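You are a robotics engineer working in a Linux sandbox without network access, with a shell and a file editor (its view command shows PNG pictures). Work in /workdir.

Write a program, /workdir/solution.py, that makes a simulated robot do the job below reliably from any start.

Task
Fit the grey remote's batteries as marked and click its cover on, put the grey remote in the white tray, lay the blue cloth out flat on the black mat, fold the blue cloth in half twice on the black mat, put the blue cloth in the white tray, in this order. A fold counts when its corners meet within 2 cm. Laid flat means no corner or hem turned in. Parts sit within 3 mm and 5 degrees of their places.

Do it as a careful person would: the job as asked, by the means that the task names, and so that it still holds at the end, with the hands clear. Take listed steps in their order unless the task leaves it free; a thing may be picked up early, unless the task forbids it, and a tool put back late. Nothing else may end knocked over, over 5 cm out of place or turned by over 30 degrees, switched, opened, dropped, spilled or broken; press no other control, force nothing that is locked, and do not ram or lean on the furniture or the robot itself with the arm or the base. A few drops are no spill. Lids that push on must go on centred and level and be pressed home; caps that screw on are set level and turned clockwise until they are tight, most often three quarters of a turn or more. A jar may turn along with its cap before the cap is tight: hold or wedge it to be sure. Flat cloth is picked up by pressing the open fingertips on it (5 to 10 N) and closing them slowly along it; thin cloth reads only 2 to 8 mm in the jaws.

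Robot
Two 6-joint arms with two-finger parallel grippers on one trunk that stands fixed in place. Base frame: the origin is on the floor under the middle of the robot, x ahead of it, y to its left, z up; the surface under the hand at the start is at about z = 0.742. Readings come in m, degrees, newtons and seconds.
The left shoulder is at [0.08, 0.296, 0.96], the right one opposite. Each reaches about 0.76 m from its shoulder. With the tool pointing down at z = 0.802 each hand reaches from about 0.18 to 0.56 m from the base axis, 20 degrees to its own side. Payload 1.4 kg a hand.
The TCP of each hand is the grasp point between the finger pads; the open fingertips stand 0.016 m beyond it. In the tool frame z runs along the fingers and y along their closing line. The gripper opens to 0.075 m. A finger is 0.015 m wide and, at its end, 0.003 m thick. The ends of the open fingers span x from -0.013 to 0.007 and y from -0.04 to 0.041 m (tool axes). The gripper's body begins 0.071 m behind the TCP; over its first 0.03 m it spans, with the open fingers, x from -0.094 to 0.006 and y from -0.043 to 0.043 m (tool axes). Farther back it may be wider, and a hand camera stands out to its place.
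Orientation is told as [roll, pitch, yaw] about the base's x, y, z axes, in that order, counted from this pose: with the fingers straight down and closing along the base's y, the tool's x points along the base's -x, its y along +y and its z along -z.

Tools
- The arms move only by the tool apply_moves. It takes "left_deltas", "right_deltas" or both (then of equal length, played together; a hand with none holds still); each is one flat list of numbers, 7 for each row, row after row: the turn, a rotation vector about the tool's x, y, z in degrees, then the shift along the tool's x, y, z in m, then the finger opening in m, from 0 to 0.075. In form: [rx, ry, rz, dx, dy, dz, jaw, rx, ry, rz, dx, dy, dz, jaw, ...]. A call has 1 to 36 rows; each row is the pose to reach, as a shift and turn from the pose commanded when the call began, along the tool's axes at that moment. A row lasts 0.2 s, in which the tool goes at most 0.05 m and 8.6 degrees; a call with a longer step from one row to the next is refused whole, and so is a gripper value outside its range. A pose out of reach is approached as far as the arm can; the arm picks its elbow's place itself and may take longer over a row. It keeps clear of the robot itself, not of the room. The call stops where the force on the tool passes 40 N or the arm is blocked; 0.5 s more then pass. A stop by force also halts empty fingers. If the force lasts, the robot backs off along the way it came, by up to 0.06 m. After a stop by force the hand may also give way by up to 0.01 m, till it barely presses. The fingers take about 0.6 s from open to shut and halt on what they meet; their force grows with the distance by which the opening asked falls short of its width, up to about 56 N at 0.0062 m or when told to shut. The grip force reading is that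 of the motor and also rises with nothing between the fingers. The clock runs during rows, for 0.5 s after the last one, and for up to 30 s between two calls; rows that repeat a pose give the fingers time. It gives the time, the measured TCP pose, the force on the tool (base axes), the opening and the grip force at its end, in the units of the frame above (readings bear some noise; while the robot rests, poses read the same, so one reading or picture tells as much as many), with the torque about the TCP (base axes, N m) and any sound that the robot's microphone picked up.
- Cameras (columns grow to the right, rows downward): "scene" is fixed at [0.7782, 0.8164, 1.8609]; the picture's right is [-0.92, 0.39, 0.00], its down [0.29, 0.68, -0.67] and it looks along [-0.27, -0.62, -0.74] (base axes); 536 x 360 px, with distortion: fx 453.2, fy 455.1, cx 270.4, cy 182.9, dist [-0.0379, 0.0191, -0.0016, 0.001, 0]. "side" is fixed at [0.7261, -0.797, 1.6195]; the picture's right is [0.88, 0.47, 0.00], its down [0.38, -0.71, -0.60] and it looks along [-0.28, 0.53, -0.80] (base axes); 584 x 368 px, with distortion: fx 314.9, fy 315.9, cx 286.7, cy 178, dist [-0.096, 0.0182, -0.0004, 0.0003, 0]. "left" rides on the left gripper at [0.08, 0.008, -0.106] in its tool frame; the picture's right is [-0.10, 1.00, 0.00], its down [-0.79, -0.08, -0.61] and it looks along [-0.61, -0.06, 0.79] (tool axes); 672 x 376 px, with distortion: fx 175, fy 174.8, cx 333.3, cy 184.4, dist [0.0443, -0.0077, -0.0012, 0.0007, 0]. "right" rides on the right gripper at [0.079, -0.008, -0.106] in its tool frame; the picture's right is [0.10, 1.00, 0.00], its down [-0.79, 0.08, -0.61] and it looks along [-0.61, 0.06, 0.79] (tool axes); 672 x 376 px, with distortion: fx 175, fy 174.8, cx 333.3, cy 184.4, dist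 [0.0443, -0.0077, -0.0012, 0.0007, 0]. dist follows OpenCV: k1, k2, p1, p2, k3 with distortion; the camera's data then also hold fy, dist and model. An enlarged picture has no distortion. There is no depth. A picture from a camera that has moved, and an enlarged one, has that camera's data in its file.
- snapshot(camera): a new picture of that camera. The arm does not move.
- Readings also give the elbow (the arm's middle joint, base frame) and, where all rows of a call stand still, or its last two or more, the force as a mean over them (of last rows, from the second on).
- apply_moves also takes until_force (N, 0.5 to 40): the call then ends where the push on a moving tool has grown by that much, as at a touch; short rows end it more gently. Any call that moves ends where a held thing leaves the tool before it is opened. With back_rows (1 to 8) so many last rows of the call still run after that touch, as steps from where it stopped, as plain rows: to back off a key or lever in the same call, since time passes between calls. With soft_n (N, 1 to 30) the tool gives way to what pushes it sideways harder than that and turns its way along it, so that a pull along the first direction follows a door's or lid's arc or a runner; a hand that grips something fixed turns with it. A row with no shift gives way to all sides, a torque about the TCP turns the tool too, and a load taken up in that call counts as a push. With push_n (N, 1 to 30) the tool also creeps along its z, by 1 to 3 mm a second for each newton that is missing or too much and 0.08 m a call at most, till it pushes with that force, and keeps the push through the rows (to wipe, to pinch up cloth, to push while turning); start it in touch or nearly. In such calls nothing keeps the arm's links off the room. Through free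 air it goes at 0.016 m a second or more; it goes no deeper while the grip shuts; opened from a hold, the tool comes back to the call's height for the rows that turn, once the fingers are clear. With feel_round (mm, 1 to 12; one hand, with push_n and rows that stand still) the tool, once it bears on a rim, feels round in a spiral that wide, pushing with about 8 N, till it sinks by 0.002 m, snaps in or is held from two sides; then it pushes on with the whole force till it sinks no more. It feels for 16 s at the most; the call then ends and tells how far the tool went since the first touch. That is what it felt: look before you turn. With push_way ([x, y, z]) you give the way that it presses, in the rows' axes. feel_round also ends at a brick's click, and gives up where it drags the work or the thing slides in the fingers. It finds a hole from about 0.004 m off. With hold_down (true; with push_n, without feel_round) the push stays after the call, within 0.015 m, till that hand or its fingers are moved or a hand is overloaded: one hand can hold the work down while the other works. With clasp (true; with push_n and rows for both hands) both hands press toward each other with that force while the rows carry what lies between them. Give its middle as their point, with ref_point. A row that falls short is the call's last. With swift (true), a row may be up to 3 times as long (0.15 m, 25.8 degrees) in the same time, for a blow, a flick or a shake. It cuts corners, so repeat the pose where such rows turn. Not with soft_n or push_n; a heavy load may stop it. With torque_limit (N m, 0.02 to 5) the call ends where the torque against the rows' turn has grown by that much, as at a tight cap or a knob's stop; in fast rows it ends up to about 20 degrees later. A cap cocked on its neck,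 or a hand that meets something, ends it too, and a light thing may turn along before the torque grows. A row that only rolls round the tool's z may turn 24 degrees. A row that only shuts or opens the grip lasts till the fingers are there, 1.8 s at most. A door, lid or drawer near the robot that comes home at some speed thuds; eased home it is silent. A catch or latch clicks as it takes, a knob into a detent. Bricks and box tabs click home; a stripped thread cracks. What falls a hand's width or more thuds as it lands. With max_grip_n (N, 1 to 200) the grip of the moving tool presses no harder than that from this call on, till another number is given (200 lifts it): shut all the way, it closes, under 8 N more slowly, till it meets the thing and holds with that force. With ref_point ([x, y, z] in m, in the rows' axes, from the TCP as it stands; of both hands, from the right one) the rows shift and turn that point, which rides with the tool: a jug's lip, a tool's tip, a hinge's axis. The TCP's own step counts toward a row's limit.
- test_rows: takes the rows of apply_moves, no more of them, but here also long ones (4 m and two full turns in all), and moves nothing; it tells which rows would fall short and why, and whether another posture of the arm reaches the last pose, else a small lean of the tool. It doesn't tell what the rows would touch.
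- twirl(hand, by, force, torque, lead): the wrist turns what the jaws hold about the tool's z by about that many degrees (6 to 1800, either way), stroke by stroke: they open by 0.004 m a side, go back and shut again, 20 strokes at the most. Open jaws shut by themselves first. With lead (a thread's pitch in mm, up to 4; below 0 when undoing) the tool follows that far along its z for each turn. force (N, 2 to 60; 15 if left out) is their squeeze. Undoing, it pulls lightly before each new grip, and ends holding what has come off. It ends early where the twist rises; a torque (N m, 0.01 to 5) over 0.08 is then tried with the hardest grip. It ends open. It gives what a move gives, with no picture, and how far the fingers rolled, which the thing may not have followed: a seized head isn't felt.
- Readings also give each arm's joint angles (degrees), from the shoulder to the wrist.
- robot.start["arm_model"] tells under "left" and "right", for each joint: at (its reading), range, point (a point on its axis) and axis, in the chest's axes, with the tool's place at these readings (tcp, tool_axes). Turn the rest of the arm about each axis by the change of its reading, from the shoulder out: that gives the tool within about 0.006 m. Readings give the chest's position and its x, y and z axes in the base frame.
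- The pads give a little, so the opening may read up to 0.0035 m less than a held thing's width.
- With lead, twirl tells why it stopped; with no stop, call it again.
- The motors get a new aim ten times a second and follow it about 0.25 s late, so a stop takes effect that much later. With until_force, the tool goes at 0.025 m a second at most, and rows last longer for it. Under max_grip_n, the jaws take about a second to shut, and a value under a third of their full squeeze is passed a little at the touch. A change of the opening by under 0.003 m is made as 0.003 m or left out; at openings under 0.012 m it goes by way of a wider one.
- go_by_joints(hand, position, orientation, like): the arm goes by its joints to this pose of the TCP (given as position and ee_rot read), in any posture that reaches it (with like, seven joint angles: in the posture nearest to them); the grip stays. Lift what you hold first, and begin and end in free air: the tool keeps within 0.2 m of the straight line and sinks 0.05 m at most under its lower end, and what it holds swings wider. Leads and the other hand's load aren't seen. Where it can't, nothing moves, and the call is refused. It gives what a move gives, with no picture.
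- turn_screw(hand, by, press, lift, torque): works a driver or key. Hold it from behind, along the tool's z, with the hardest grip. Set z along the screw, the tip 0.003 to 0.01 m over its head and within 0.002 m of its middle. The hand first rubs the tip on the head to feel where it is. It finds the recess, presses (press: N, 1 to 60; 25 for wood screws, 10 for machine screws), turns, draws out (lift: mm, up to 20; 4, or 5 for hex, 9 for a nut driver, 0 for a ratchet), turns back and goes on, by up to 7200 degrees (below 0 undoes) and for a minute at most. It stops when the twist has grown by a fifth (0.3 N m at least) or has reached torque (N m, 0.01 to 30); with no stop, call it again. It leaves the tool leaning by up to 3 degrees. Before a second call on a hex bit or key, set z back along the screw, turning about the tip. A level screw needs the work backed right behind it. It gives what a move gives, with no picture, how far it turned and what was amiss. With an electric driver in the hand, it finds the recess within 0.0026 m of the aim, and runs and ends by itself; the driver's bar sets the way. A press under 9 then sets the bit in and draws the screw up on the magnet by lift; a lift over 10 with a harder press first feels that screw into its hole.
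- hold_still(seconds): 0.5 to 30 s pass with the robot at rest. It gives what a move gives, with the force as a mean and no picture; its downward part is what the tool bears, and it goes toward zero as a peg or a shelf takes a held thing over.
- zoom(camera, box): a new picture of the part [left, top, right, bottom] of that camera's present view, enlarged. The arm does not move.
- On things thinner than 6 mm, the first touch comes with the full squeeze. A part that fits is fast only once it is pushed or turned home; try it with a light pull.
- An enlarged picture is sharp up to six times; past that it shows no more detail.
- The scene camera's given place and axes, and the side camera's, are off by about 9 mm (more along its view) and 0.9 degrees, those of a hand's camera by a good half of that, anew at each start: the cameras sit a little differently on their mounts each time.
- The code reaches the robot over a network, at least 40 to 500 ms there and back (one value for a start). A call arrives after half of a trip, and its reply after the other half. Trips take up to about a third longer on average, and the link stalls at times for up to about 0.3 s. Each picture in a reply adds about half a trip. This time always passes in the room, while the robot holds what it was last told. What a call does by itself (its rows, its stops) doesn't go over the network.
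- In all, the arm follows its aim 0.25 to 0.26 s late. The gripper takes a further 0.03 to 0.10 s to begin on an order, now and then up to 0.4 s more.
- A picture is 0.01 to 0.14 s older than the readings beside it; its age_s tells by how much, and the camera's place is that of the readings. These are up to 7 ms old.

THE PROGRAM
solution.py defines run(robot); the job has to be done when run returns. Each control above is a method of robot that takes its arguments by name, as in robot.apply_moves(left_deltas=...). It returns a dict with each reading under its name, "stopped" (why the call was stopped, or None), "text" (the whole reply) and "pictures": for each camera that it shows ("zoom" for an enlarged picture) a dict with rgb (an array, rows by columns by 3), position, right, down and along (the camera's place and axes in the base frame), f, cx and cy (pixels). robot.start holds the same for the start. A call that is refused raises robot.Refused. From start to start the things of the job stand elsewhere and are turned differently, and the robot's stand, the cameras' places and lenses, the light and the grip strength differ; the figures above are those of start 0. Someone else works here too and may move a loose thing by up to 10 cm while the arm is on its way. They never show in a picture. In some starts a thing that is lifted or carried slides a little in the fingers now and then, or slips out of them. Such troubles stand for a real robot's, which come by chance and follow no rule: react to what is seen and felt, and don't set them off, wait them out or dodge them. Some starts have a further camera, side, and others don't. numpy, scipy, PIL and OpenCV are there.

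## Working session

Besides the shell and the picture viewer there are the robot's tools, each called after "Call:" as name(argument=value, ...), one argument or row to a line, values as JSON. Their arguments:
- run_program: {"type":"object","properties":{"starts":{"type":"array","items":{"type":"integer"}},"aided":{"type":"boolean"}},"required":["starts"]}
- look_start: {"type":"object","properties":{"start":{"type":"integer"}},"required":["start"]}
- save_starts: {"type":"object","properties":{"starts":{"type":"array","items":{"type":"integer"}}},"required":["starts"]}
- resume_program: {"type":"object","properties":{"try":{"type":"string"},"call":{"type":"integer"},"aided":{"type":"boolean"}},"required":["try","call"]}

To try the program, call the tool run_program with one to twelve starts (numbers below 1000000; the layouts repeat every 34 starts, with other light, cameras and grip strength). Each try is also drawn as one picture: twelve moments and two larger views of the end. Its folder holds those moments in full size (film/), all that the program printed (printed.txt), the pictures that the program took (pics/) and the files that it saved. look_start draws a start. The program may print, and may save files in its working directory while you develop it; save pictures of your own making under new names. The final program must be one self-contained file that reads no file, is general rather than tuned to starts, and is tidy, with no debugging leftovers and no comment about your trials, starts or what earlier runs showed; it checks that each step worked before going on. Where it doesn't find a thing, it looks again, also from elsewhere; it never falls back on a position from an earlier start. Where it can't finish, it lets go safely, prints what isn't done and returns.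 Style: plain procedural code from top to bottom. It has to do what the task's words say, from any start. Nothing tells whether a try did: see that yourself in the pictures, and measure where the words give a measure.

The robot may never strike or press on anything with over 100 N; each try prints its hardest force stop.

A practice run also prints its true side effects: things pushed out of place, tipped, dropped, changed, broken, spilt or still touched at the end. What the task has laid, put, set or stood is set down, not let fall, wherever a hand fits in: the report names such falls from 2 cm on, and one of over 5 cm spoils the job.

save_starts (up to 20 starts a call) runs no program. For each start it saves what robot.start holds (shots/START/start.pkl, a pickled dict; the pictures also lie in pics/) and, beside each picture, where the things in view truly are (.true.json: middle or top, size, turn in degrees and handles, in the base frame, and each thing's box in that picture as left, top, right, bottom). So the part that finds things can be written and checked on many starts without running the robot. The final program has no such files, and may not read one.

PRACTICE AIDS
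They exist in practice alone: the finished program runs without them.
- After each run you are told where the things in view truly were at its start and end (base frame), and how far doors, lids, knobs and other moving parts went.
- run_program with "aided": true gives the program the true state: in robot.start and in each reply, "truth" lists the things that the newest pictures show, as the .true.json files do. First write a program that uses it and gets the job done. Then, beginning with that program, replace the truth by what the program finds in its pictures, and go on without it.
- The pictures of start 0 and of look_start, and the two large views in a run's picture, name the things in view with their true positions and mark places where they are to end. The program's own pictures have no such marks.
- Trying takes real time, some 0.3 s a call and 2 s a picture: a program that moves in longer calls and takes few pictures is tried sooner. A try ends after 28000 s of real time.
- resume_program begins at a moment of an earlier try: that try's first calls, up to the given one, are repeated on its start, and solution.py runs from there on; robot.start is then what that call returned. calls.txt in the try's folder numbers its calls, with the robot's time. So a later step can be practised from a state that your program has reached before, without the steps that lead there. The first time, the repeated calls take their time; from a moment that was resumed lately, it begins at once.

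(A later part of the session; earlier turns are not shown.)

```bash
cd /workdir; cat src/60_see.py src/70_hold.py
```

```text
# ---------------------------------------------------------------- seeing the cloth

CLOTH = 0.31  # the length of its sides
BLUE = 0.075  # from this share of blue on, a pixel shows the cloth


def square(middle, half):
    return at_height(middle, MAT_Z) + box_corners((-half, half), (-half, half), [0])


def blue_maps(views, grid):
    return np.array([sample(shades(view, 0.6).blue, project(view, grid)) for view in views])


def footprint(views):
    """The largest patch of the table that every camera which sees it shows as blue; None if there is none."""
    grid = np.dstack([TABLE, np.full(TABLE.shape[:2], MAT_Z + 0.002)])
    maps = blue_maps(views, grid)
    blue = ~(maps < BLUE).any(0) & (maps > BLUE).any(0) & S.table
    count, labels, stats, _ = cv2.connectedComponentsWithStats(blue.astype(np.uint8))
    if count < 2 or stats[1:, 4].max() * CELL ** 2 < 0.04 * CLOTH ** 2:
        return None
    mask = labels == 1 + stats[1:, 4].argmax()
    contour = max(cv2.findContours(mask.astype(np.uint8), cv2.RETR_EXTERNAL, cv2.CHAIN_APPROX_NONE)[0], key=len)[::-1, 0]
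    rim = grid[contour[:, 1], contour[:, 0]]
    rim = (np.roll(rim, 1, 0) + 2 * rim + np.roll(rim, -1, 0)) / 4
    length = np.r_[0, np.cumsum(np.linalg.norm(np.roll(rim, -1, 0) - rim, axis=1))]
    rim = np.column_stack([np.interp(np.arange(0, length[-1], CELL), length[:-1], rim[:, k], period=length[-1]) for k in range(3)])
    depth = cv2.distanceTransform(mask.astype(np.uint8), cv2.DIST_L2, 3)
    return SimpleNamespace(points=grid[mask], core=grid[depth > 0.6 * depth.max()], middle=grid[mask].mean(0), rim=rim,
                           corners=corners_of(rim), area=mask.sum() * CELL ** 2 / CLOTH ** 2)


def corners_of(rim):
    """The places where an outline juts out, counter-clockwise: their tip, inward way, angle and bluntness."""
    ahead, behind = unit(np.roll(rim, -10, 0) - rim), unit(np.roll(rim, 10, 0) - rim)
    bend = 180 - np.degrees(np.arctan2(np.cross(ahead, behind)[:, 2], (ahead * behind).sum(1))) % 360
    bend += np.linspace(0, 1e-6, len(bend))
    corners = []
    for k in np.flatnonzero(bend > 25):
        if bend[k] == np.take(bend, range(k - 10, k + 11), mode="wrap").max():
            near, far = (np.take(rim, [k + n, k - n], 0, mode="wrap") for n in (4, 18))
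            sides = unit(far - near)
            along = np.linalg.lstsq(np.column_stack([sides[0], -sides[1]]), near[1] - near[0], rcond=None)[0]
            corners.append(SimpleNamespace(tip=rim[k], inward=unit((far - rim[k]).sum(0)), blunt=np.linalg.norm(near[0] + along[0] * sides[0] - rim[k]),
                                           angle=np.degrees(np.arccos(np.clip(sides[0] @ sides[1], -1, 1)))))
    return corners


def stand_back():
    """Lift both hands to where their cameras overlook the mat."""
    paths, apart_way = {}, unit(at_height(place(aim("left")) - place(aim("right")), 0))
    for hand in HANDS:
        resync(hand)
        clear = reaching(hand, shift(0.03 * SIDE[hand] * apart_way + max(0.86 - fingertips(hand)[2], 0) * Z) @ aim(hand))
        point = at_height(place(S.mat) + [-0.17, 0.21 * SIDE[hand], 0], 1.03)
        point = np.clip(point, [0.28, -0.38, 0], [0.34, 0.3, 2])
        overlook = leaning(hand, point, 0.7 * heading(place(S.mat) - point), 12 * unit(at_height(place(S.mat) - point, 0)))
        paths[hand] = swing(hand, *[clear] * reachable(hand, clear, 1), overlook)
    if not follow(paths, {hand: OPEN for hand in HANDS}, pause=2):
        raise Failed("an arm was stopped on its way")


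def survey():
    """The cloth's footprint, if it lies on the mat or close to it."""
    stand_back()
    views = [look_closely(name, square(place(S.mat), 0.25)) for name in S.lens]
    cloth = footprint(views)
    draw_survey(cloth, views)
    return cloth if cloth and np.abs(carry(inv(S.mat), cloth.middle)[:2]).max() < 0.2 else None


def find_heap():
    """Find the cloth anywhere on the table, looking from more and more places."""
    for hand in HANDS:
        for pose in [None] + vantage_poses(hand):
            if pose is not None:
                park(OTHER[hand])
                travel(hand, pose, pause=2)
            views = [look(name) for name in S.lens]
            cloth = footprint(views)
            draw_survey(cloth, views)
            if cloth and cloth.area > 0.1:
                return cloth
    raise Failed("the blue cloth was not found")


def blue_near(hand, guess, reach):
    """The points within reach of `guess` where the hand's camera shows the cloth."""
    steps = np.arange(-reach, reach, 0.001)
    grid = at_height(guess, MAT_Z + 0.002) + box_corners(steps, steps, [0])
    grid = grid[np.linalg.norm((grid - guess)[:, :2], axis=1) < reach]
    view = look_closely(hand, square(guess, reach)); LAST[:] = [view]
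    return grid[blue_maps([view], grid)[0] > 0.11]


def tip_of(points, guess, inward):
    """The point near `guess` that juts out farthest against the way `inward`."""
    if len(points) < 50:
        raise Failed("the cloth is not where it was")
    return points[np.argsort(points @ inward + 0.1 * np.linalg.norm(points - guess, axis=1))[:5]].mean(0)


def four_corners(cloth):
    """The corners of the rectangle about the cloth, counter-clockwise from the near left one, and its own tips nearest to them."""
    box = np.insert(cv2.boxPoints(cv2.minAreaRect(cloth.rim[:, :2].astype(np.float32))), 2, cloth.middle[2], 1)
    angles = [(heading(point - cloth.middle) - 90) % 360 for point in box]
    box = box[np.argsort(angles)]
    return box, np.array([cloth.rim[np.linalg.norm(cloth.rim - point, axis=1).argmin()] for point in box])


def is_rectangle(cloth, long, short, slack):
    """Whether the cloth lies on the mat as a rectangle with about these sides."""
    box, tips = four_corners(cloth)
    sides = np.linalg.norm(tips - np.roll(tips, 1, 0), axis=1)
    sides = np.roll(sides, int(sides[1] + sides[3] > sides[0] + sides[2]))
    fill = cloth.area * CLOTH ** 2 / cv2.contourArea(tips[:, :2].astype(np.float32))
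    DBG('  rect', np.round(sides * 1000), 'fill %.2f' % fill, 'box', np.round(np.linalg.norm(box - tips, axis=1) * 1000))
    on_mat = np.abs(carry(inv(S.mat), cloth.rim)[:, :2]).max() < MAT_SIZE / 2
    return on_mat and np.abs(sides - [long, short] * 2).max() < slack and abs(fill - 1) < slack / short + 0.02


def flaws(cloth):
    """The corners that an outspread cloth's hems point to, how far it falls short of each, and how far the hems stray from straight."""
    box, hems, stray = four_corners(cloth)[0], [], []
    for start, end in zip(box, np.roll(box, -1, 0)):
        inward = np.cross(Z, unit(end - start))
        along, depth = (cloth.rim - start) @ (end - start) / np.linalg.norm(end - start) ** 2, (cloth.rim - start) @ inward
        hem = (np.abs(along - 0.5) < 0.38) & (depth < 0.1)
        slope, offset = np.polyfit(along[hem], depth[hem], 1)
        hems.append((start + offset * inward, end - start + slope * inward))
        stray.append(np.abs(depth - offset - slope * along)[hem].max())
    corners = np.array([a + u * np.linalg.lstsq(np.column_stack([u, -v]), b - a, rcond=None)[0][0]
                        for (a, u), (b, v) in zip(np.roll(hems, 1, 0), hems)])
    short = [((corner - cloth.rim) @ unit(corner - corners.mean(0))).min() for corner in corners]
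    return corners, np.array(short), max(stray)


def is_folded(cloth, times):
    """Whether the cloth lies on the mat, flat or folded in half once or twice. The longer it takes, the more curl may pass as flat."""
    if cloth is None or abs(cloth.area * 2 ** times - 1) > (0.25 if times else 0.1):
        return False
    if times:
        return is_rectangle(cloth, CLOTH / times, CLOTH / 2, 0.03)
    _, short, stray = flaws(cloth); DBG('  flaws', np.round(short * 1000), round(stray * 1000), 'slack', round(S.slack * 1000))
    return is_rectangle(cloth, CLOTH, CLOTH, 0.04) and max(*short, stray, (1.02 - cloth.area) / 4) < S.slack


# ---------------------------------------------------------------- handling the cloth

OUTSIDE = 0.009  # to scoop up a hem, one fingertip comes down this far outside it and the other on the cloth
LAYER = 0.0008  # the height that each further layer adds under a fingertip
LENGTH = 0.285  # the cloth hangs this far down from two hands that hold its hem


def tips_of(pose):
    return carry(pose, [0, 0, TIP])


def swung(pose, tilt):
    """A pose turned about its fingertips, so that they point along `tilt` by as many degrees more as it is long."""
    return shift(tips_of(pose)) @ twist(np.cross(tilt, Z)) @ shift(-tips_of(pose)) @ pose


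def reaching(hand, pose, margin=2):
    """A pose swung outward as far as the arm's reach demands."""
    out = unit(at_height(tips_of(pose) - SHOULDER[hand], 0))
    enough = next((lean for lean in range(0, 121, 8) if room(hand, swung(pose, lean * out)) > margin), 0)
    options = (swung(pose, lean * out) for lean in range(max(enough - 7, 0), enough + 1))
    return next((option for option in options if room(hand, option) > margin), pose)


def leaning(hand, point, yaw, tilt=np.zeros(3)):
    """The pose with the fingertips at a point, as near to this yaw and tilt as the arm can."""
    azimuth = heading(point - SHOULDER[hand])
    return reaching(hand, swung(by_tips(tool(point, azimuth + np.clip(wrap(yaw - azimuth), -100, 100))), tilt), 5)


def arms_apart(poses):
    return apart(*(np.vstack(balls(hand, joints_for(hand, pose))) for hand, pose in poses.items()))


def pinch_pose(hand, point, yaw):
    """The most upright pose of this yaw with both fingertips on the table about a point; None if there is none."""
    if abs(wrap(yaw - heading(point - SHOULDER[hand]))) < 110:
        for lean in sorted(range(-20, 55, 5), key=abs):
            pose = by_tips(tool(at_height(point, MAT_Z) + 0.007 * abs(np.sin(np.radians(lean))) * (Z + way(yaw)), yaw, lean))
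            if reachable(hand, pose, 5):
                return pose
    return None


def scoop_at(corner, yaw, depth=0.031, opening=0.04, layers=1):
    """A way to take a corner: the fingers close along `inward`, on a line that passes `depth` behind its tip."""
    inward = way(yaw + 90) * np.copysign(1, way(yaw + 90) @ corner.inward)
    return SimpleNamespace(tip=corner.tip, behind=corner.inward, yaw=yaw, inward=inward, depth=depth, opening=opening, layers=layers)


def scoop_pose(hand, points, scoop):
    through = scoop.tip + scoop.depth * scoop.behind
    ahead, aside = (points - through) @ scoop.inward, (points - through) @ way(scoop.yaw)
    hem = ahead[(np.abs(aside) < 0.009) & (ahead > -scoop.depth - 0.015)].min(initial=0)
    return pinch_pose(hand, through + (hem - OUTSIDE + scoop.opening / 2) * scoop.inward, scoop.yaw)


def check_holds(done):
    if min(gap(hand) for hand in S.holds) < 0.0008:
        raise Failed("the cloth slipped out of the fingers")
    if not done:
        raise Failed("an arm was stopped while it led the cloth")


def nip(hand, pose, opening, inward=np.zeros(3), layers=1):
    """Press the open fingertips on the table, close them slowly along it and lift what they have caught a little.

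    The finger on the side `inward` pins the layers where it is, and the hand rolls so that the other one stays down
    on the table and takes them all along. Returns where the fingertips met, or None if they are empty."""
    def closed_to(jaw, up=0.0):
        roll = np.degrees(np.arctan(LAYER * (layers - 1) / max(jaw + 0.003, 0.016)))
        return reaching(hand, shift(inward * (opening - jaw) / 2 + up * Z) @ swung(pose, roll * inward))

    glide(hand, closed_to(opening, 0.06), opening)
    go(hand, closed_to(opening, 0.012), step=0.012, pause=1)
    settle(hand, closed_to(opening, 0.012), 0.002, 2, 0.004)
    if np.linalg.norm((tips_of(now(hand)) - tips_of(pose))[:2]) > 0.012:
        raise Failed(f"the {hand} hand cannot get at the cloth")
    go(hand, closed_to(opening, -0.003), step=0.005, pause=1); peek(hand)
    press(hand, 8)
    push = bearing(hand, S.link[hand], 3.2 * inward - 8 * Z) - joints_for(hand, closed_to(opening))
    for _ in range(3):
        jaws = [*np.arange(gap(hand) - 0.005, 0.008, -0.005), 0]
        if play({hand: [joints_for(hand, closed_to(jaw)) + push for jaw in jaws]}, {hand: jaws}, max_grip_n=200):
            break
    grip(hand, 0, max_grip_n=45); off = (place(now(hand)) - place(closed_to(0))) * 1000
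    met = tips_of(now(hand))
    press(hand, 0)
    go(hand, closed_to(0, 0.012), step=0.006)
    resync(hand); peek(hand); DBG('  nip', hand, opening, 'gap', gap(hand), 'in %.0f up %.0f' % (off @ inward, off[2]))
    return met if gap(hand) > 0.0008 else None


def above(hand, pose, subject, height=0.075):
    """A pose above a pinch from which the camera also sees the point `subject`."""
    backward = unit(at_height(pose[:3, 0], 0))
    return reaching(hand, shift(height * Z + max((subject - tips_of(pose)) @ backward - 0.012, 0) * backward) @ pose)


def look_at_corner(hand, pose, tip, inward, leeway, reach=0.05, jaw=None):
    """Look closely at a corner from above a pose. Returns its tip and the cloth's points about it."""
    rise(hand, MAT_Z + 0.07)
    travel(hand, above(hand, pose, tip), jaw, pause=1)
    points = blue_near(hand, tip, reach)
    found = tip_of(points[np.linalg.norm(points - tip, axis=1) < 0.05], tip, inward); PEEK[0] and mark(LAST[0], [tip, found])
    if np.linalg.norm(found - tip) > leeway:
        raise Failed("the cloth has moved")
    return found, points


def take(hand, cloth, scoop, leeway=0.035):
    """Scoop up a corner, after a close look at where it lies by now. Returns how wide a hem the fingers hold."""
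    points = cloth.points
    for _ in range(3):
        pose = scoop_pose(hand, points, scoop)
        if pose is None:
            break
        scoop.tip, points = look_at_corner(hand, pose, scoop.tip, scoop.behind, leeway, 0.04 + scoop.depth, scoop.opening)
        pose = scoop_pose(hand, points, scoop)
        met = None if pose is None else nip(hand, pose, scoop.opening, scoop.inward, scoop.layers)
        if met is not None:
            S.holds.append(hand)
            return (met - tips_of(pose)) @ scoop.inward + scoop.opening / 2 - OUTSIDE
        scoop.opening, scoop.depth, leeway = min(scoop.opening + 0.01, OPEN), scoop.depth + 0.004, 0.04
    raise Failed("the cloth could not be pinched")


def station(point, height, facing, span=0.0, roll=0.0):
    """Where the cloth is held up: across the way `facing`, with the hands `span` apart and their tips swung that way by `roll`."""
    return np.r_[at_height(point, MAT_Z + height), facing, span, roll]


def hold_poses(row, hands):
    """The poses of the holding hands at a station. Two hands lean away from each other when they are close."""
    middle, facing, span, roll = row[:3], *row[3:]
    poses = {}
    for hand in hands:
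        across = SIDE[hand] * way(facing + 90) * (len(hands) - 1)
        yaw = facing + 90 * SIDE[hand] * (1 if len(hands) == 1 else -1)
        for less in np.arange(roll, -1, -4):
            poses[hand] = leaning(hand, middle + across * span / 2, yaw, less * way(facing) - across * np.interp(span, (0.12, 0.27), (42, 0)))
            if reachable(hand, poses[hand], clear=0.019):
                break
    return poses


def start_leading(height, least_x=0.0):
    """Bring the holding hands into their carrying attitudes, at a height above where they stand."""
    tips = np.array([fingertips(hand) for hand in HANDS if hand in S.holds])
    facing = heading(tips[0] - tips[-1]) - 90 if len(tips) > 1 else heading(aim(S.holds[0])[:3, 1]) - 90 - 90 * SIDE[S.holds[0]]
    S.station = station(np.maximum(tips.mean(0), [least_x, -1, 0]), height, wrap(facing), 0.95 * np.linalg.norm(tips[0] - tips[-1]))
    done = follow(together({hand: swing(hand, pose, step=0.02) for hand, pose in hold_poses(S.station, S.holds).items()}))
    check_holds(done)


def lead(*stations, step=0.025, pause=0):
    """Lead the held cloth through stations."""
    paths, start = {hand: [] for hand in S.holds}, S.station
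    for goal in stations:
        goal = np.r_[goal[:3], start[3] + wrap(goal[3] - start[3]), goal[4:]]
        count = int(np.linalg.norm((goal - start) * [1, 1, 1, 0.004, 1, 0.002]) / step) + 1
        for row in np.linspace(start, goal, count + 1)[1:]:
            for hand, pose in hold_poses(row, S.holds).items():
                paths[hand] += track(hand, [pose])
        start = goal
    S.station = start
    check_holds(follow(paths, pause=pause))


def measured_span():
    return np.linalg.norm(tips_of(now("left")) - tips_of(now("right")))


def stretch():
    """Draw the hands apart till the cloth holds them back, and return the span at which it is just taut."""
    for span in np.arange(S.station[4] + 0.015, 0.43, 0.018):
        lead(np.r_[S.station[:4], span, 0], pause=1)
        if measured_span() < span - 0.012:
            break
    DBG('   span', round(measured_span(), 3))
    return measured_span() - 0.004


def let_go(backward=1):
    """Open the fingers a little and draw them off, away from the cloth, so that the hem unrolls."""
    back = -backward * way(S.station[3])
    ways = [hold_poses(np.r_[S.station[:3] + far * back + up * Z, S.station[3:5], part * S.station[5]], S.holds)
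            for far, up, part in ((0.015, 0.012, 1), (0.02, 0.06, 0.5))]
    hands, S.holds = S.holds, []
    play({hand: [S.command[hand]] * 2 for hand in hands}, {hand: max(gap(hand) + 0.012, 0.016) for hand in hands})
    follow(together({hand: swing(hand, *(poses[hand] for poses in ways), step=0.012) for hand in hands}))


def give_up_holds():
    """After a mishap: lower what is still held onto the mat, let go and lift the hands clear."""
    S.holds = [hand for hand in S.holds if gap(hand) > 0.0008]
    try:
        height = max([fingertips(hand)[2] - MAT_Z for hand in S.holds], default=0)
        if height > 0.04:
            for hand in set(HANDS) - set(S.holds):
                rise(hand, 0.9)
                park(hand)
            start_leading(height)
            lead(station(work_middle(), height, *S.station[3:5]), station(work_middle(), 0.03, *S.station[3:5]))
    except Failed as trouble:
        print(trouble)
    S.holds = []
    play({hand: [S.command[hand]] * 2 for hand in HANDS}, {hand: 0.04 for hand in HANDS})
    for hand in sorted(HANDS, key=lambda hand: -fingertips(hand)[2]):
        rise(hand, 0.8)


def splay(hand, pose):
    """Flatten the ridge that a pinch has left: press on either side of it and open the fingers."""
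    glide_or_fail(hand, shift(0, 0, 0.05) @ pose, shift(0, 0, 0.015) @ pose, jaw=0.03, step=0.012, pause=1)
    glide_or_fail(hand, pose, step=0.005, pause=1)
    press(hand, 7)
    play({hand: [S.command[hand]] * 10}, {hand: np.linspace(0.03, OPEN, 10)})
    unpin(hand)


def slanted(hand, point, height, lean=45):
    """A pose in which the hand leans back toward its shoulder, out of the other one's way."""
    out = heading(point - SHOULDER[hand])
    return leaning(hand, at_height(point, MAT_Z + height), out, lean * way(out))


def glide_or_fail(hand, *poses, **options):
    if not go(hand, *poses, **options):
        raise Failed(f"the {hand} hand was stopped on the cloth")


def pin(hand, point):
    """Hold the cloth down with the closed fingertips."""
    rise(hand, MAT_Z + 0.06)
    glide(hand, slanted(hand, point, 0.06), 0)
    glide_or_fail(hand, slanted(hand, point, 0.001), step=0.008, pause=1)
    press(hand, 7)


def stroke(hand, start, end):
    """Draw the closed fingertips over the cloth, from one pose on the mat to another."""
    glide(hand, reaching(hand, shift(0, 0, 0.045) @ start), 0)
    glide_or_fail(hand, shift(0, 0, 0.014) @ start, step=0.012)
    glide_or_fail(hand, start, step=0.005, pause=1)
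    glide_or_fail(hand, end, step=0.007)
    rise(hand, MAT_Z + 0.05)


def unpin(hand):
    press(hand, 0)
    rise(hand, MAT_Z + 0.08)
```

```bash
cd /workdir; cat src/75_spread.py src/80_cloth.py
```

```text
# ---------------------------------------------------------------- spreading the cloth

def work_middle():
    """Where the cloth is laid: on the mat, a little toward where both arms reach best."""
    return at_height(place(S.mat) + np.clip([0.48, -0.06, 0] - place(S.mat), [-0.035, -0.03, 0], [0.045, 0.03, 0]), MAT_Z)


def near_edge():
    return work_middle() - CLOTH / 2 * X


def trail(hand, length):
    """Hang the cloth up from one hand, and lay this length of it across the mat, toward that hand's side."""
    side, height = SIDE[hand], max(length + 0.08, 0.34)
    start = np.array([min(work_middle()[0], 0.48), np.clip(S.mat[1, 3] + 0.015 - side * length / 2, -0.27, 0.25), 0])
    end = start + side * length * Y
    start_leading(0.06)
    lead(station(np.clip(S.station[:3], [0.42, -1, 0], [0.6, 1, 2]), height - 0.08, S.station[3]),
         station(start, height, -90 * side), step=0.035, pause=2); scene(start + 0.95 * Z, 0.3)
    lead(station(start, length + 0.05, -90 * side), station(end - side * 0.06 * Y, 0.08, -90 * side),
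         station(end, 0.014, -90 * side, 0, 30), step=0.022)
    let_go()


def fetch_heap():
    """Grab the cloth in its midst wherever it lies, and bring it onto the mat."""
    cloth = find_heap()
    for _ in range(3):
        hand = "left" if cloth.middle[1] > -0.02 else "right"
        park(OTHER[hand])
        points = cloth.core[np.argsort(np.linalg.norm(cloth.core - SHOULDER[hand], axis=1))]
        poses = (pinch_pose(hand, point, heading(point - SHOULDER[hand])) for point in points[len(points) // 3::-25])
        pose = first((pose for pose in poses if pose is not None), "the cloth is out of reach")
        rise(hand, 0.88)
        travel(hand, above(hand, pose, tips_of(pose), 0.13), 0.05, pause=1)
        before, cloth = cloth, footprint([look(name) for name in (*S.fixed, hand)])
        if cloth is None:
            break
        if np.linalg.norm(cloth.middle - before.middle) < 0.025:
            if nip(hand, pose, 0.05) is None:
                break
            S.holds.append(hand)
            return trail(hand, 0.17)
    raise Failed("the cloth could not be grabbed")


def doubt(corner):
    """How unlike one of the cloth's own corners, lying free, a corner of its outline is."""
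    tray = np.abs(carry(inv(S.place["tray"]), corner.tip)[:2]) - THINGS["tray"].half
    return max(corner.angle - 100, 0) / 25 + max(corner.blunt - 0.005, 0) / 0.008 + S.dice.normal(0, 0.15) + 99 * (tray.max() < 0.025)


def scoops(hand, cloth, corner, yaws):
    """The scoops at a corner that the hand can do, with their poses and how far each is from the first yaw and from upright."""
    for yaw in yaws:
        scoop = scoop_at(corner, yaw)
        pose = scoop_pose(hand, cloth.points, scoop)
        if pose is not None:
            yield scoop, pose, abs(yaw - yaws[0]) / 90 + (1 + pose[2, 2]) * 2


def draw_out(cloth):
    """Hang the cloth up by its sharpest corner and lay it down again, so that its folds fall open."""
    options = [(doubt(corner) - 8 * np.linalg.norm(corner.tip - cloth.middle) + strain / 2, hand, scoop)
               for corner in cloth.corners for hand in HANDS
               for scoop, _, strain in scoops(hand, cloth, corner, heading(corner.tip - SHOULDER[hand]) + np.array([0, 30, -30, 60, -60, 90, -90]))
               if way(scoop.yaw - 90 * SIDE[hand]) @ corner.inward > 0.5]
    if not options:
        return fetch_heap()
    _, hand, scoop = min(options, key=lambda option: option[0]); DBG('draw out', hand, [c.tip is scoop.tip for c in cloth.corners].index(True), round(scoop.yaw), round(_, 2))
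    park(OTHER[hand])
    take(hand, cloth, scoop)
    trail(hand, 0.34)


def make_room(hand, pose, scoop, other_pose, other_scoop):
    """Where a hand that has pinched can wait, so that the other one gets at its corner, and the trouble of it; or None."""
    away = unit(at_height(tips_of(pose) - tips_of(other_pose), 0))
    short = max(0.24 - np.linalg.norm(tips_of(pose) - tips_of(other_pose)), 0)
    others = other_pose, above(OTHER[hand], other_pose, other_scoop.tip)
    for lean, drawn in ((0, 0), (30, 0), (30, short)):
        wait = leaning(hand, tips_of(pose) + drawn * away + (0.012 + lean / 2500) * Z, scoop.yaw, -lean * away)
        if reachable(hand, wait) and all(arms_apart({hand: wait, OTHER[hand]: other}) > 0.045 for other in others):
            return lean / 150 + 4 * drawn + 9 * max(0.28 - tips_of(wait)[0], 0), hand, wait
    return None


def best_pair(cloth, stale):
    """A plan for taking the two corners that most likely end a hem, and its cost."""
    doubts = [doubt(corner) + 1.2 * any(np.linalg.norm((corner.tip - point)[:2]) < 0.06 for point in stale) for corner in cloth.corners]
    pairs = []
    for (left, a), (right, b) in permutations(zip(cloth.corners, doubts), 2):
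        length, facing = np.linalg.norm(left.tip - right.tip), wrap(heading(left.tip - right.tip) - 90)
        beyond = ((cloth.points - left.tip) @ way(facing) > 0).mean()
        if 0.12 < length < 0.36 and abs(facing) < 110:
            pairs.append((a + b + min(max(0.29 - length, 0) / 0.07, 1) + max(length - 0.32, 0) / 0.02 + 3 * min(beyond, 1 - beyond)
                          + abs(facing) / 200 + 0.3 * (beyond < 0.5), left, right, facing))
    best = SimpleNamespace(cost=4, scoops=None)
    for cost, left, right, facing in sorted(pairs, key=lambda pair: pair[0]):
        carried = station(np.maximum((left.tip + right.tip) / 2, [0.33, -1, 0]), 0.09, facing, max(np.linalg.norm(left.tip - right.tip) - 0.04, 0.2))
        if cost > best.cost or not arms_apart(hold_poses(carried, HANDS)) > 0.035:
            continue
        ways = [list(scoops(hand, cloth, corner, facing - SIDE[hand] * np.array([90, 70, 110, 45, 20, 0, -25])))
                for hand, corner in zip(HANDS, (left, right))]
        for (a, pose_a, strain_a), (b, pose_b, strain_b) in sorted(product(*ways), key=lambda both: both[0][2] + both[1][2]):
            total = cost + (strain_a + strain_b) / 2
            if total > best.cost:
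                break
            for trouble, hand, wait in filter(None, (make_room("left", pose_a, a, pose_b, b), make_room("right", pose_b, b, pose_a, a))):
                if total + trouble < best.cost:
                    best = SimpleNamespace(cost=total + trouble, scoops={"left": a, "right": b}, first=hand, wait=wait)
    return best if best.scoops else None


def hang_up(point):
    """Lift the cloth that both hands hold clear of the mat, and return the span at which it is taut."""
    start_leading(0.09, 0.33)
    lead(station(point, LENGTH + 0.05, 0, S.station[4]))
    return stretch()


def lay_down(span, toward):
    """Lay the hanging cloth out, with the hands going toward the robot (1) or away from it (-1). Returns where they let go."""
    end = work_middle() - toward * (CLOTH / 2 - 0.018) * X
    lead(station(end + toward * 0.3 * X, LENGTH + 0.05, 0, span), pause=1)
    lead(*(station(end + toward * along * X, height, 0, span, roll * (toward > 0)) for along, height, roll in
           ((0.3, LENGTH + 0.005, 0), (0.05, 0.06, 20), (0, 0.008, 40))), step=0.018, pause=1)
    points = [fingertips(hand) for hand in HANDS]
    let_go(toward)
    return points


def lay_out(cloth, pair):
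    """Hang the cloth up from both hands and lay it down, on that side of them on which it lay."""
    left, right = (pair.scoops[hand].tip for hand in HANDS)
    toward = 1 if np.cross(right - left, cloth.middle - left)[2] > 0 else -1
    park(OTHER[pair.first])
    take(pair.first, cloth, pair.scoops[pair.first])
    check_holds(follow({pair.first: swing(pair.first, pair.wait, step=0.015)}))
    take(OTHER[pair.first], cloth, pair.scoops[OTHER[pair.first]], 0.045)
    span = hang_up(work_middle()); DBG('   toward', toward)
    return lay_down(span, toward)


def smooth(corner, middle):
    """Stroke a curled corner outward with one hand, while the other one holds the cloth down."""
    out = unit(at_height(corner - middle, 0))
    hand = "left" if out[1] > 0 else "right"
    azimuth = heading(corner - SHOULDER[hand])
    yaw = azimuth + wrap(heading(out) + 90 - azimuth, 180)
    start, end = (leaning(hand, at_height(corner + along * out, MAT_Z - 0.002), yaw) for along in (-0.06, 0.015))
    pins = (corner - back * out for back in np.arange(0.15, 0.34, 0.02))
    point = next((point for point in pins if arms_apart({hand: start, OTHER[hand]: slanted(OTHER[hand], point, 0)}) > 0.05), None)
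    if point is None or not (reachable(hand, start) and reachable(hand, end) and reachable(OTHER[hand], slanted(OTHER[hand], point, 0), clear=0.015)):
        return DBG('  cannot smooth', corner)
    park(OTHER[hand])
    rise(hand, MAT_Z + 0.07)
    travel(hand, reaching(hand, shift(0, 0, 0.07) @ start), 0)
    pin(OTHER[hand], point)
    stroke(hand, start, end)
    unpin(OTHER[hand]); tc('smoothed')


def spread_further(cloth):
    """One move toward a flat cloth. Where two hands have gained nothing for a while, it is drawn out anew by one."""
    memo, outspread = S.spreading, cloth and cloth.area > 0.9
    if outspread:
        corners, short, stray = flaws(cloth)
        S.slack = min(S.slack + 0.001, 0.018)
        if not memo.smoothed and stray < 0.03 and cloth.area > 0.93 and short.max() > 0.009:
            memo.smoothed = True
            for corner in corners[short > 0.009]:
                smooth(corner, cloth.middle)
            return
    memo.smoothed = False
    memo.stalls, memo.area = (0, cloth.area) if cloth and cloth.area > memo.area + 0.04 else (memo.stalls + 1, memo.area)
    patience = 8 if memo.area > 0.9 else 4 if memo.area > 0.8 else 2
    pair = cloth and memo.stalls < patience and best_pair(cloth, [] if outspread and memo.stalls % 3 < 2 else memo.stale)
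    if pair:
        DBG('pair', round(pair.cost, 2), pair.first, [([c.tip is s.tip for c in cloth.corners].index(True), round(s.yaw)) for s in pair.scoops.values()], 'stalls', memo.stalls)
        memo.stale = lay_out(cloth, pair)
        return
    forget_spreading()
    if cloth:
        draw_out(cloth)
    else:
        fetch_heap()


def forget_spreading():
    S.spreading = SimpleNamespace(stale=[], area=0, stalls=0, smoothed=False)


# ---------------------------------------------------------------- folding and stowing the cloth

def near_corners(cloth):
    """The cloth's near left and near right corner, and the way across the edge between them, into the cloth."""
    left, right = four_corners(cloth)[1][:2]
    inward = np.cross(Z, unit(right - left))
    return [SimpleNamespace(tip=tip, inward=unit(inward + unit(other - tip))) for tip, other in ((left, right), (right, left))], inward


def fold_once(cloth):
    """Hang the cloth up by its near hem, lay its lower half down away from the robot and bring the hem back over it."""
    corners, inward = near_corners(cloth)
    hems = [take(hand, cloth, scoop_at(corner, heading(inward) - 90 * SIDE[hand])) for hand, corner in zip(HANDS, corners)]; tc('taken')
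    near = work_middle()
    near[0] = max(S.mat[0, 3] - 0.17, 0.33)
    span = hang_up(near - 0.04 * X); tc('hung')
    lead(*(station(near + along * X, height, 0, span) for along, height in
           ((-0.04, LENGTH + 0.04), (-0.04, LENGTH + 0.013), (0.235, 0.108), (0.26, 0.088))), step=0.018)
    lead(station(near + 0.16 * X, 0.122, 0, span), station(near + 0.075 * X, 0.06, 0, span), step=0.015, pause=1); tc('draped')
    tips = []
    for hand in HANDS:
        guess = near + 0.01 * X + SIDE[hand] * CLOTH / 2 * Y
        tips.append(tip_of(blue_near(hand, guess, 0.065), guess, way(-SIDE[hand] * 45))); mark(LAST[0], [guess, tips[-1]])
    DBG('  bottom', np.round(np.array(tips)[:, :2] * 1000).tolist(), np.round(hems, 3))
    short = CLOTH - np.linalg.norm(tips[0] - tips[1])
    if short > 0.04 or abs(tips[0][0] - tips[1][0]) > 0.05:
        lead(station(near + 0.1 * X, LENGTH + 0.04, 0, span))
        lay_down(span, 1)
        raise Failed("the cloth's lower corners did not come to lie flat")
    left, right = (tip + hem * np.cross(unit(tips[0] - tips[1]), Z) for tip, hem in zip(tips, hems))
    middle, facing, span = (left + right) / 2, heading(left - right) - 90, span - np.clip(short, 0.004, 0.015)
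    lead(station(middle, 0.03, facing, span, 40), station(middle, 0.008, facing, span, 40), step=0.012, pause=1); tc('placed')
    let_go()


def left_behind(point, half):
    """Whether a layer still lies about a point from which the right hand has lifted the cloth."""
    steps = np.linspace(-half, half, 11)
    grid = point + box_corners(steps, steps, [0])
    views = [look_closely(name, square(point, 0.05)) for name in (*S.fixed, "right")]; mark(views[-1], [point])
    maps = blue_maps(views, grid); DBG('  behind', np.round((maps > BLUE).mean(1), 2), np.round(np.isfinite(maps).mean(1), 2)); tc('lifted')
    return (~(maps < BLUE).any(0) & (maps > BLUE).any(0)).mean() > 0.3


def fold_again(cloth):
    """Scoop up both layers by the near left corner and turn the left half over like a page."""
    (left, right), inward = near_corners(cloth)
    park("left")
    target, _ = look_at_corner("right", leaning("right", right.tip + 0.025 * inward, heading(inward)), right.tip, right.inward, 0.02)
    scoop = scoop_at(left, heading(inward), P.d2, P.o2, 2)
    hem = take("right", cloth, scoop, 0.02); tc('taken')
    across = np.cross(inward, Z)
    start, facing = fingertips("right"), heading(-across)

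    def spot(ahead, back):
        return target + ahead * inward - back * across

    end = spot((start - scoop.tip) @ inward + 0.009, hem + P.k2); DBG('  hem', round(hem, 3), 'left', np.round(scoop.tip * 1000), 'right', np.round(target * 1000), 'end', np.round(end * 1000))
    S.station = station(start, 0.012, facing)
    arc = [station(start + (end - start) * (1 - np.cos(np.radians(angle))) / 2, 0.014 + 0.1 * np.sin(np.radians(angle)), facing, 0,
                   np.interp(angle, (0, 80, 130, 180), (0, 80, 80, 52))) for angle in np.linspace(0, 180, 15)]
    lead(*arc[1:6], step=0.02, pause=1)
    if left_behind(scoop.tip + 0.025 * left.inward, 0.015):
        lead(*arc[4::-1], step=0.02)
        let_go(); tc('back')
        raise Failed("a layer stayed behind")
    lead(*arc[6:], step=0.02, pause=1); tc('placed'); scene(spot(.07, .07), .12)

    # The flap's far end lags behind, so the left hand sweeps it over, and then holds the flap while the right one lets go.
    sweep = [slanted("left", spot(*at), height, 40) for *at, height in
             ((0.06, 0.16, 0.1), (0.06, 0.16, 0.04), *np.linspace((0.075, 0.12, 0.018), (0.145, 0.01, 0.018), 9))]
    DBG('  apart', [round(arms_apart({'left': p, 'right': aim('right')}) * 1000) for p in sweep], [round(room('left', p)) for p in sweep])
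    sweep = list(takewhile(lambda pose: arms_apart({"left": pose, "right": aim("right")}) > P.apart, sweep))
    if len(sweep) < 3:
        raise Failed("the left hand cannot get at the flap")
    travel("left", sweep[0], 0.04)
    go("left", *sweep[1:], step=0.015); tc('swept'); scene(spot(.07, .07), .12)
    anchor = spot(0.055, 0.115)
    pin("left", anchor); tc('pinned')
    let_go(); tc('off'); scene(spot(.07, .07), .12)
    for ahead in (0.035, 0.14, 0.008):
        out = unit(spot(ahead, 0) - anchor)
        stroke("right", *(hold_poses(station(point, -0.002, facing, 0, 35), ["right"])["right"]
                          for point in (anchor + 0.062 * out, spot(ahead, 0) + 0.02 * out))); tc('stroked'); scene(spot(.07, .07), .12)
    unpin("left")


def astride(points, tip, inward):
    """The point farthest behind a corner's tip about which the open fingers come down on either side of the cloth."""
    across = np.cross(Z, inward)
    for depth in np.arange(0.034, 0.013, -0.002):
        lane = (points[np.abs((points - tip) @ inward - depth) < 0.008] - tip) @ across
        if len(lane) and np.ptp(lane) < OPEN - 0.008:
            return tip + depth * inward + (lane.min() + lane.max()) / 2 * across
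    raise Failed("the corners do not lie together")


def stow_cloth(cloth):
    """Pinch the folded cloth's four corners all at once, hang it up by them and lay it into the tray beside the remote."""
    def held(point, height, lean=0):
        return leaning("right", at_height(point, MAT_Z + height), diagonal, lean * way(diagonal))

    scene(cloth.middle, .12); park("left")
    (_, corner), inward = near_corners(cloth)
    diagonal = heading(corner.inward)
    tip, points = look_at_corner("right", held(corner.tip + 0.024 * corner.inward, 0), corner.tip, corner.inward, 0.02, 0.07, OPEN)
    pose = pinch_pose("right", astride(points, tip, corner.inward), diagonal)
    if pose is None or nip("right", pose, OPEN) is None:
        raise Failed("the folded cloth could not be pinched")
    S.holds = ["right"]
    start = fingertips("right"); tc('taken')
    depth = (start - tip) @ corner.inward; DBG('  depth', round(depth * 1000))
    check_holds(go("right", held(start + 0.02 * corner.inward, 0.05), held(start + 0.045 * corner.inward, 0.09), step=0.015, pause=1))
    if left_behind(tip + 0.018 * corner.inward, 0.008):
        check_holds(go("right", held(start + 0.02 * corner.inward, 0.05), held(start, 0.012), step=0.012, pause=1))
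        raise Failed("a layer stayed behind")
    check_holds(go("right", held(cloth.middle, 0.24), step=0.02)); scene(at_height(cloth.middle, .87))
    length = CLOTH / np.sqrt(2) - depth
    for _ in range(3):
        tray = S.place["tray"]
        diagonal = 45 + wrap(yaw_of(tray), 180)
        end = carry(tray, [-0.033 * np.sign(carry(inv(tray), place(S.place["remote"]))[0]), 0, 0]) - (length - depth) / 2 * way(diagonal) + 0.006 * Y
        check_holds(follow({"right": swing("right", held(end + length * way(diagonal), 0.24))}, pause=2))
        if not tray_has_moved():
            break
    check_holds(go("right", held(end + length * way(diagonal), length + 0.01), held(end + 0.04 * way(diagonal), 0.075, 15),
                   held(end, 0.014), step=0.012, pause=1)); tc('placed')
    S.holds = []
    grip("right", 0.03, pause=2)
    glide_or_fail("right", held(end, 0.06), step=0.012); tc('off')
    splay("right", held(end + 0.026 * way(diagonal), -0.001)); tc('splayed')
    overlook_tray(S.place["tray"]); scene(end + .08 * way(diagonal), .14)
    cloth = footprint(look_over(-1)); DBG('  in tray', cloth and np.round(np.abs(carry(inv(S.place["tray"]), cloth.rim)[:, :2]).max(0) * 1000), cloth and round(cloth.area, 2))
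    if cloth is None or (np.abs(carry(inv(S.place["tray"]), cloth.rim)[:, :2]) > np.add(THINGS["tray"].half, 0.004)).any():
        raise Failed("the cloth does not lie in the tray")
```

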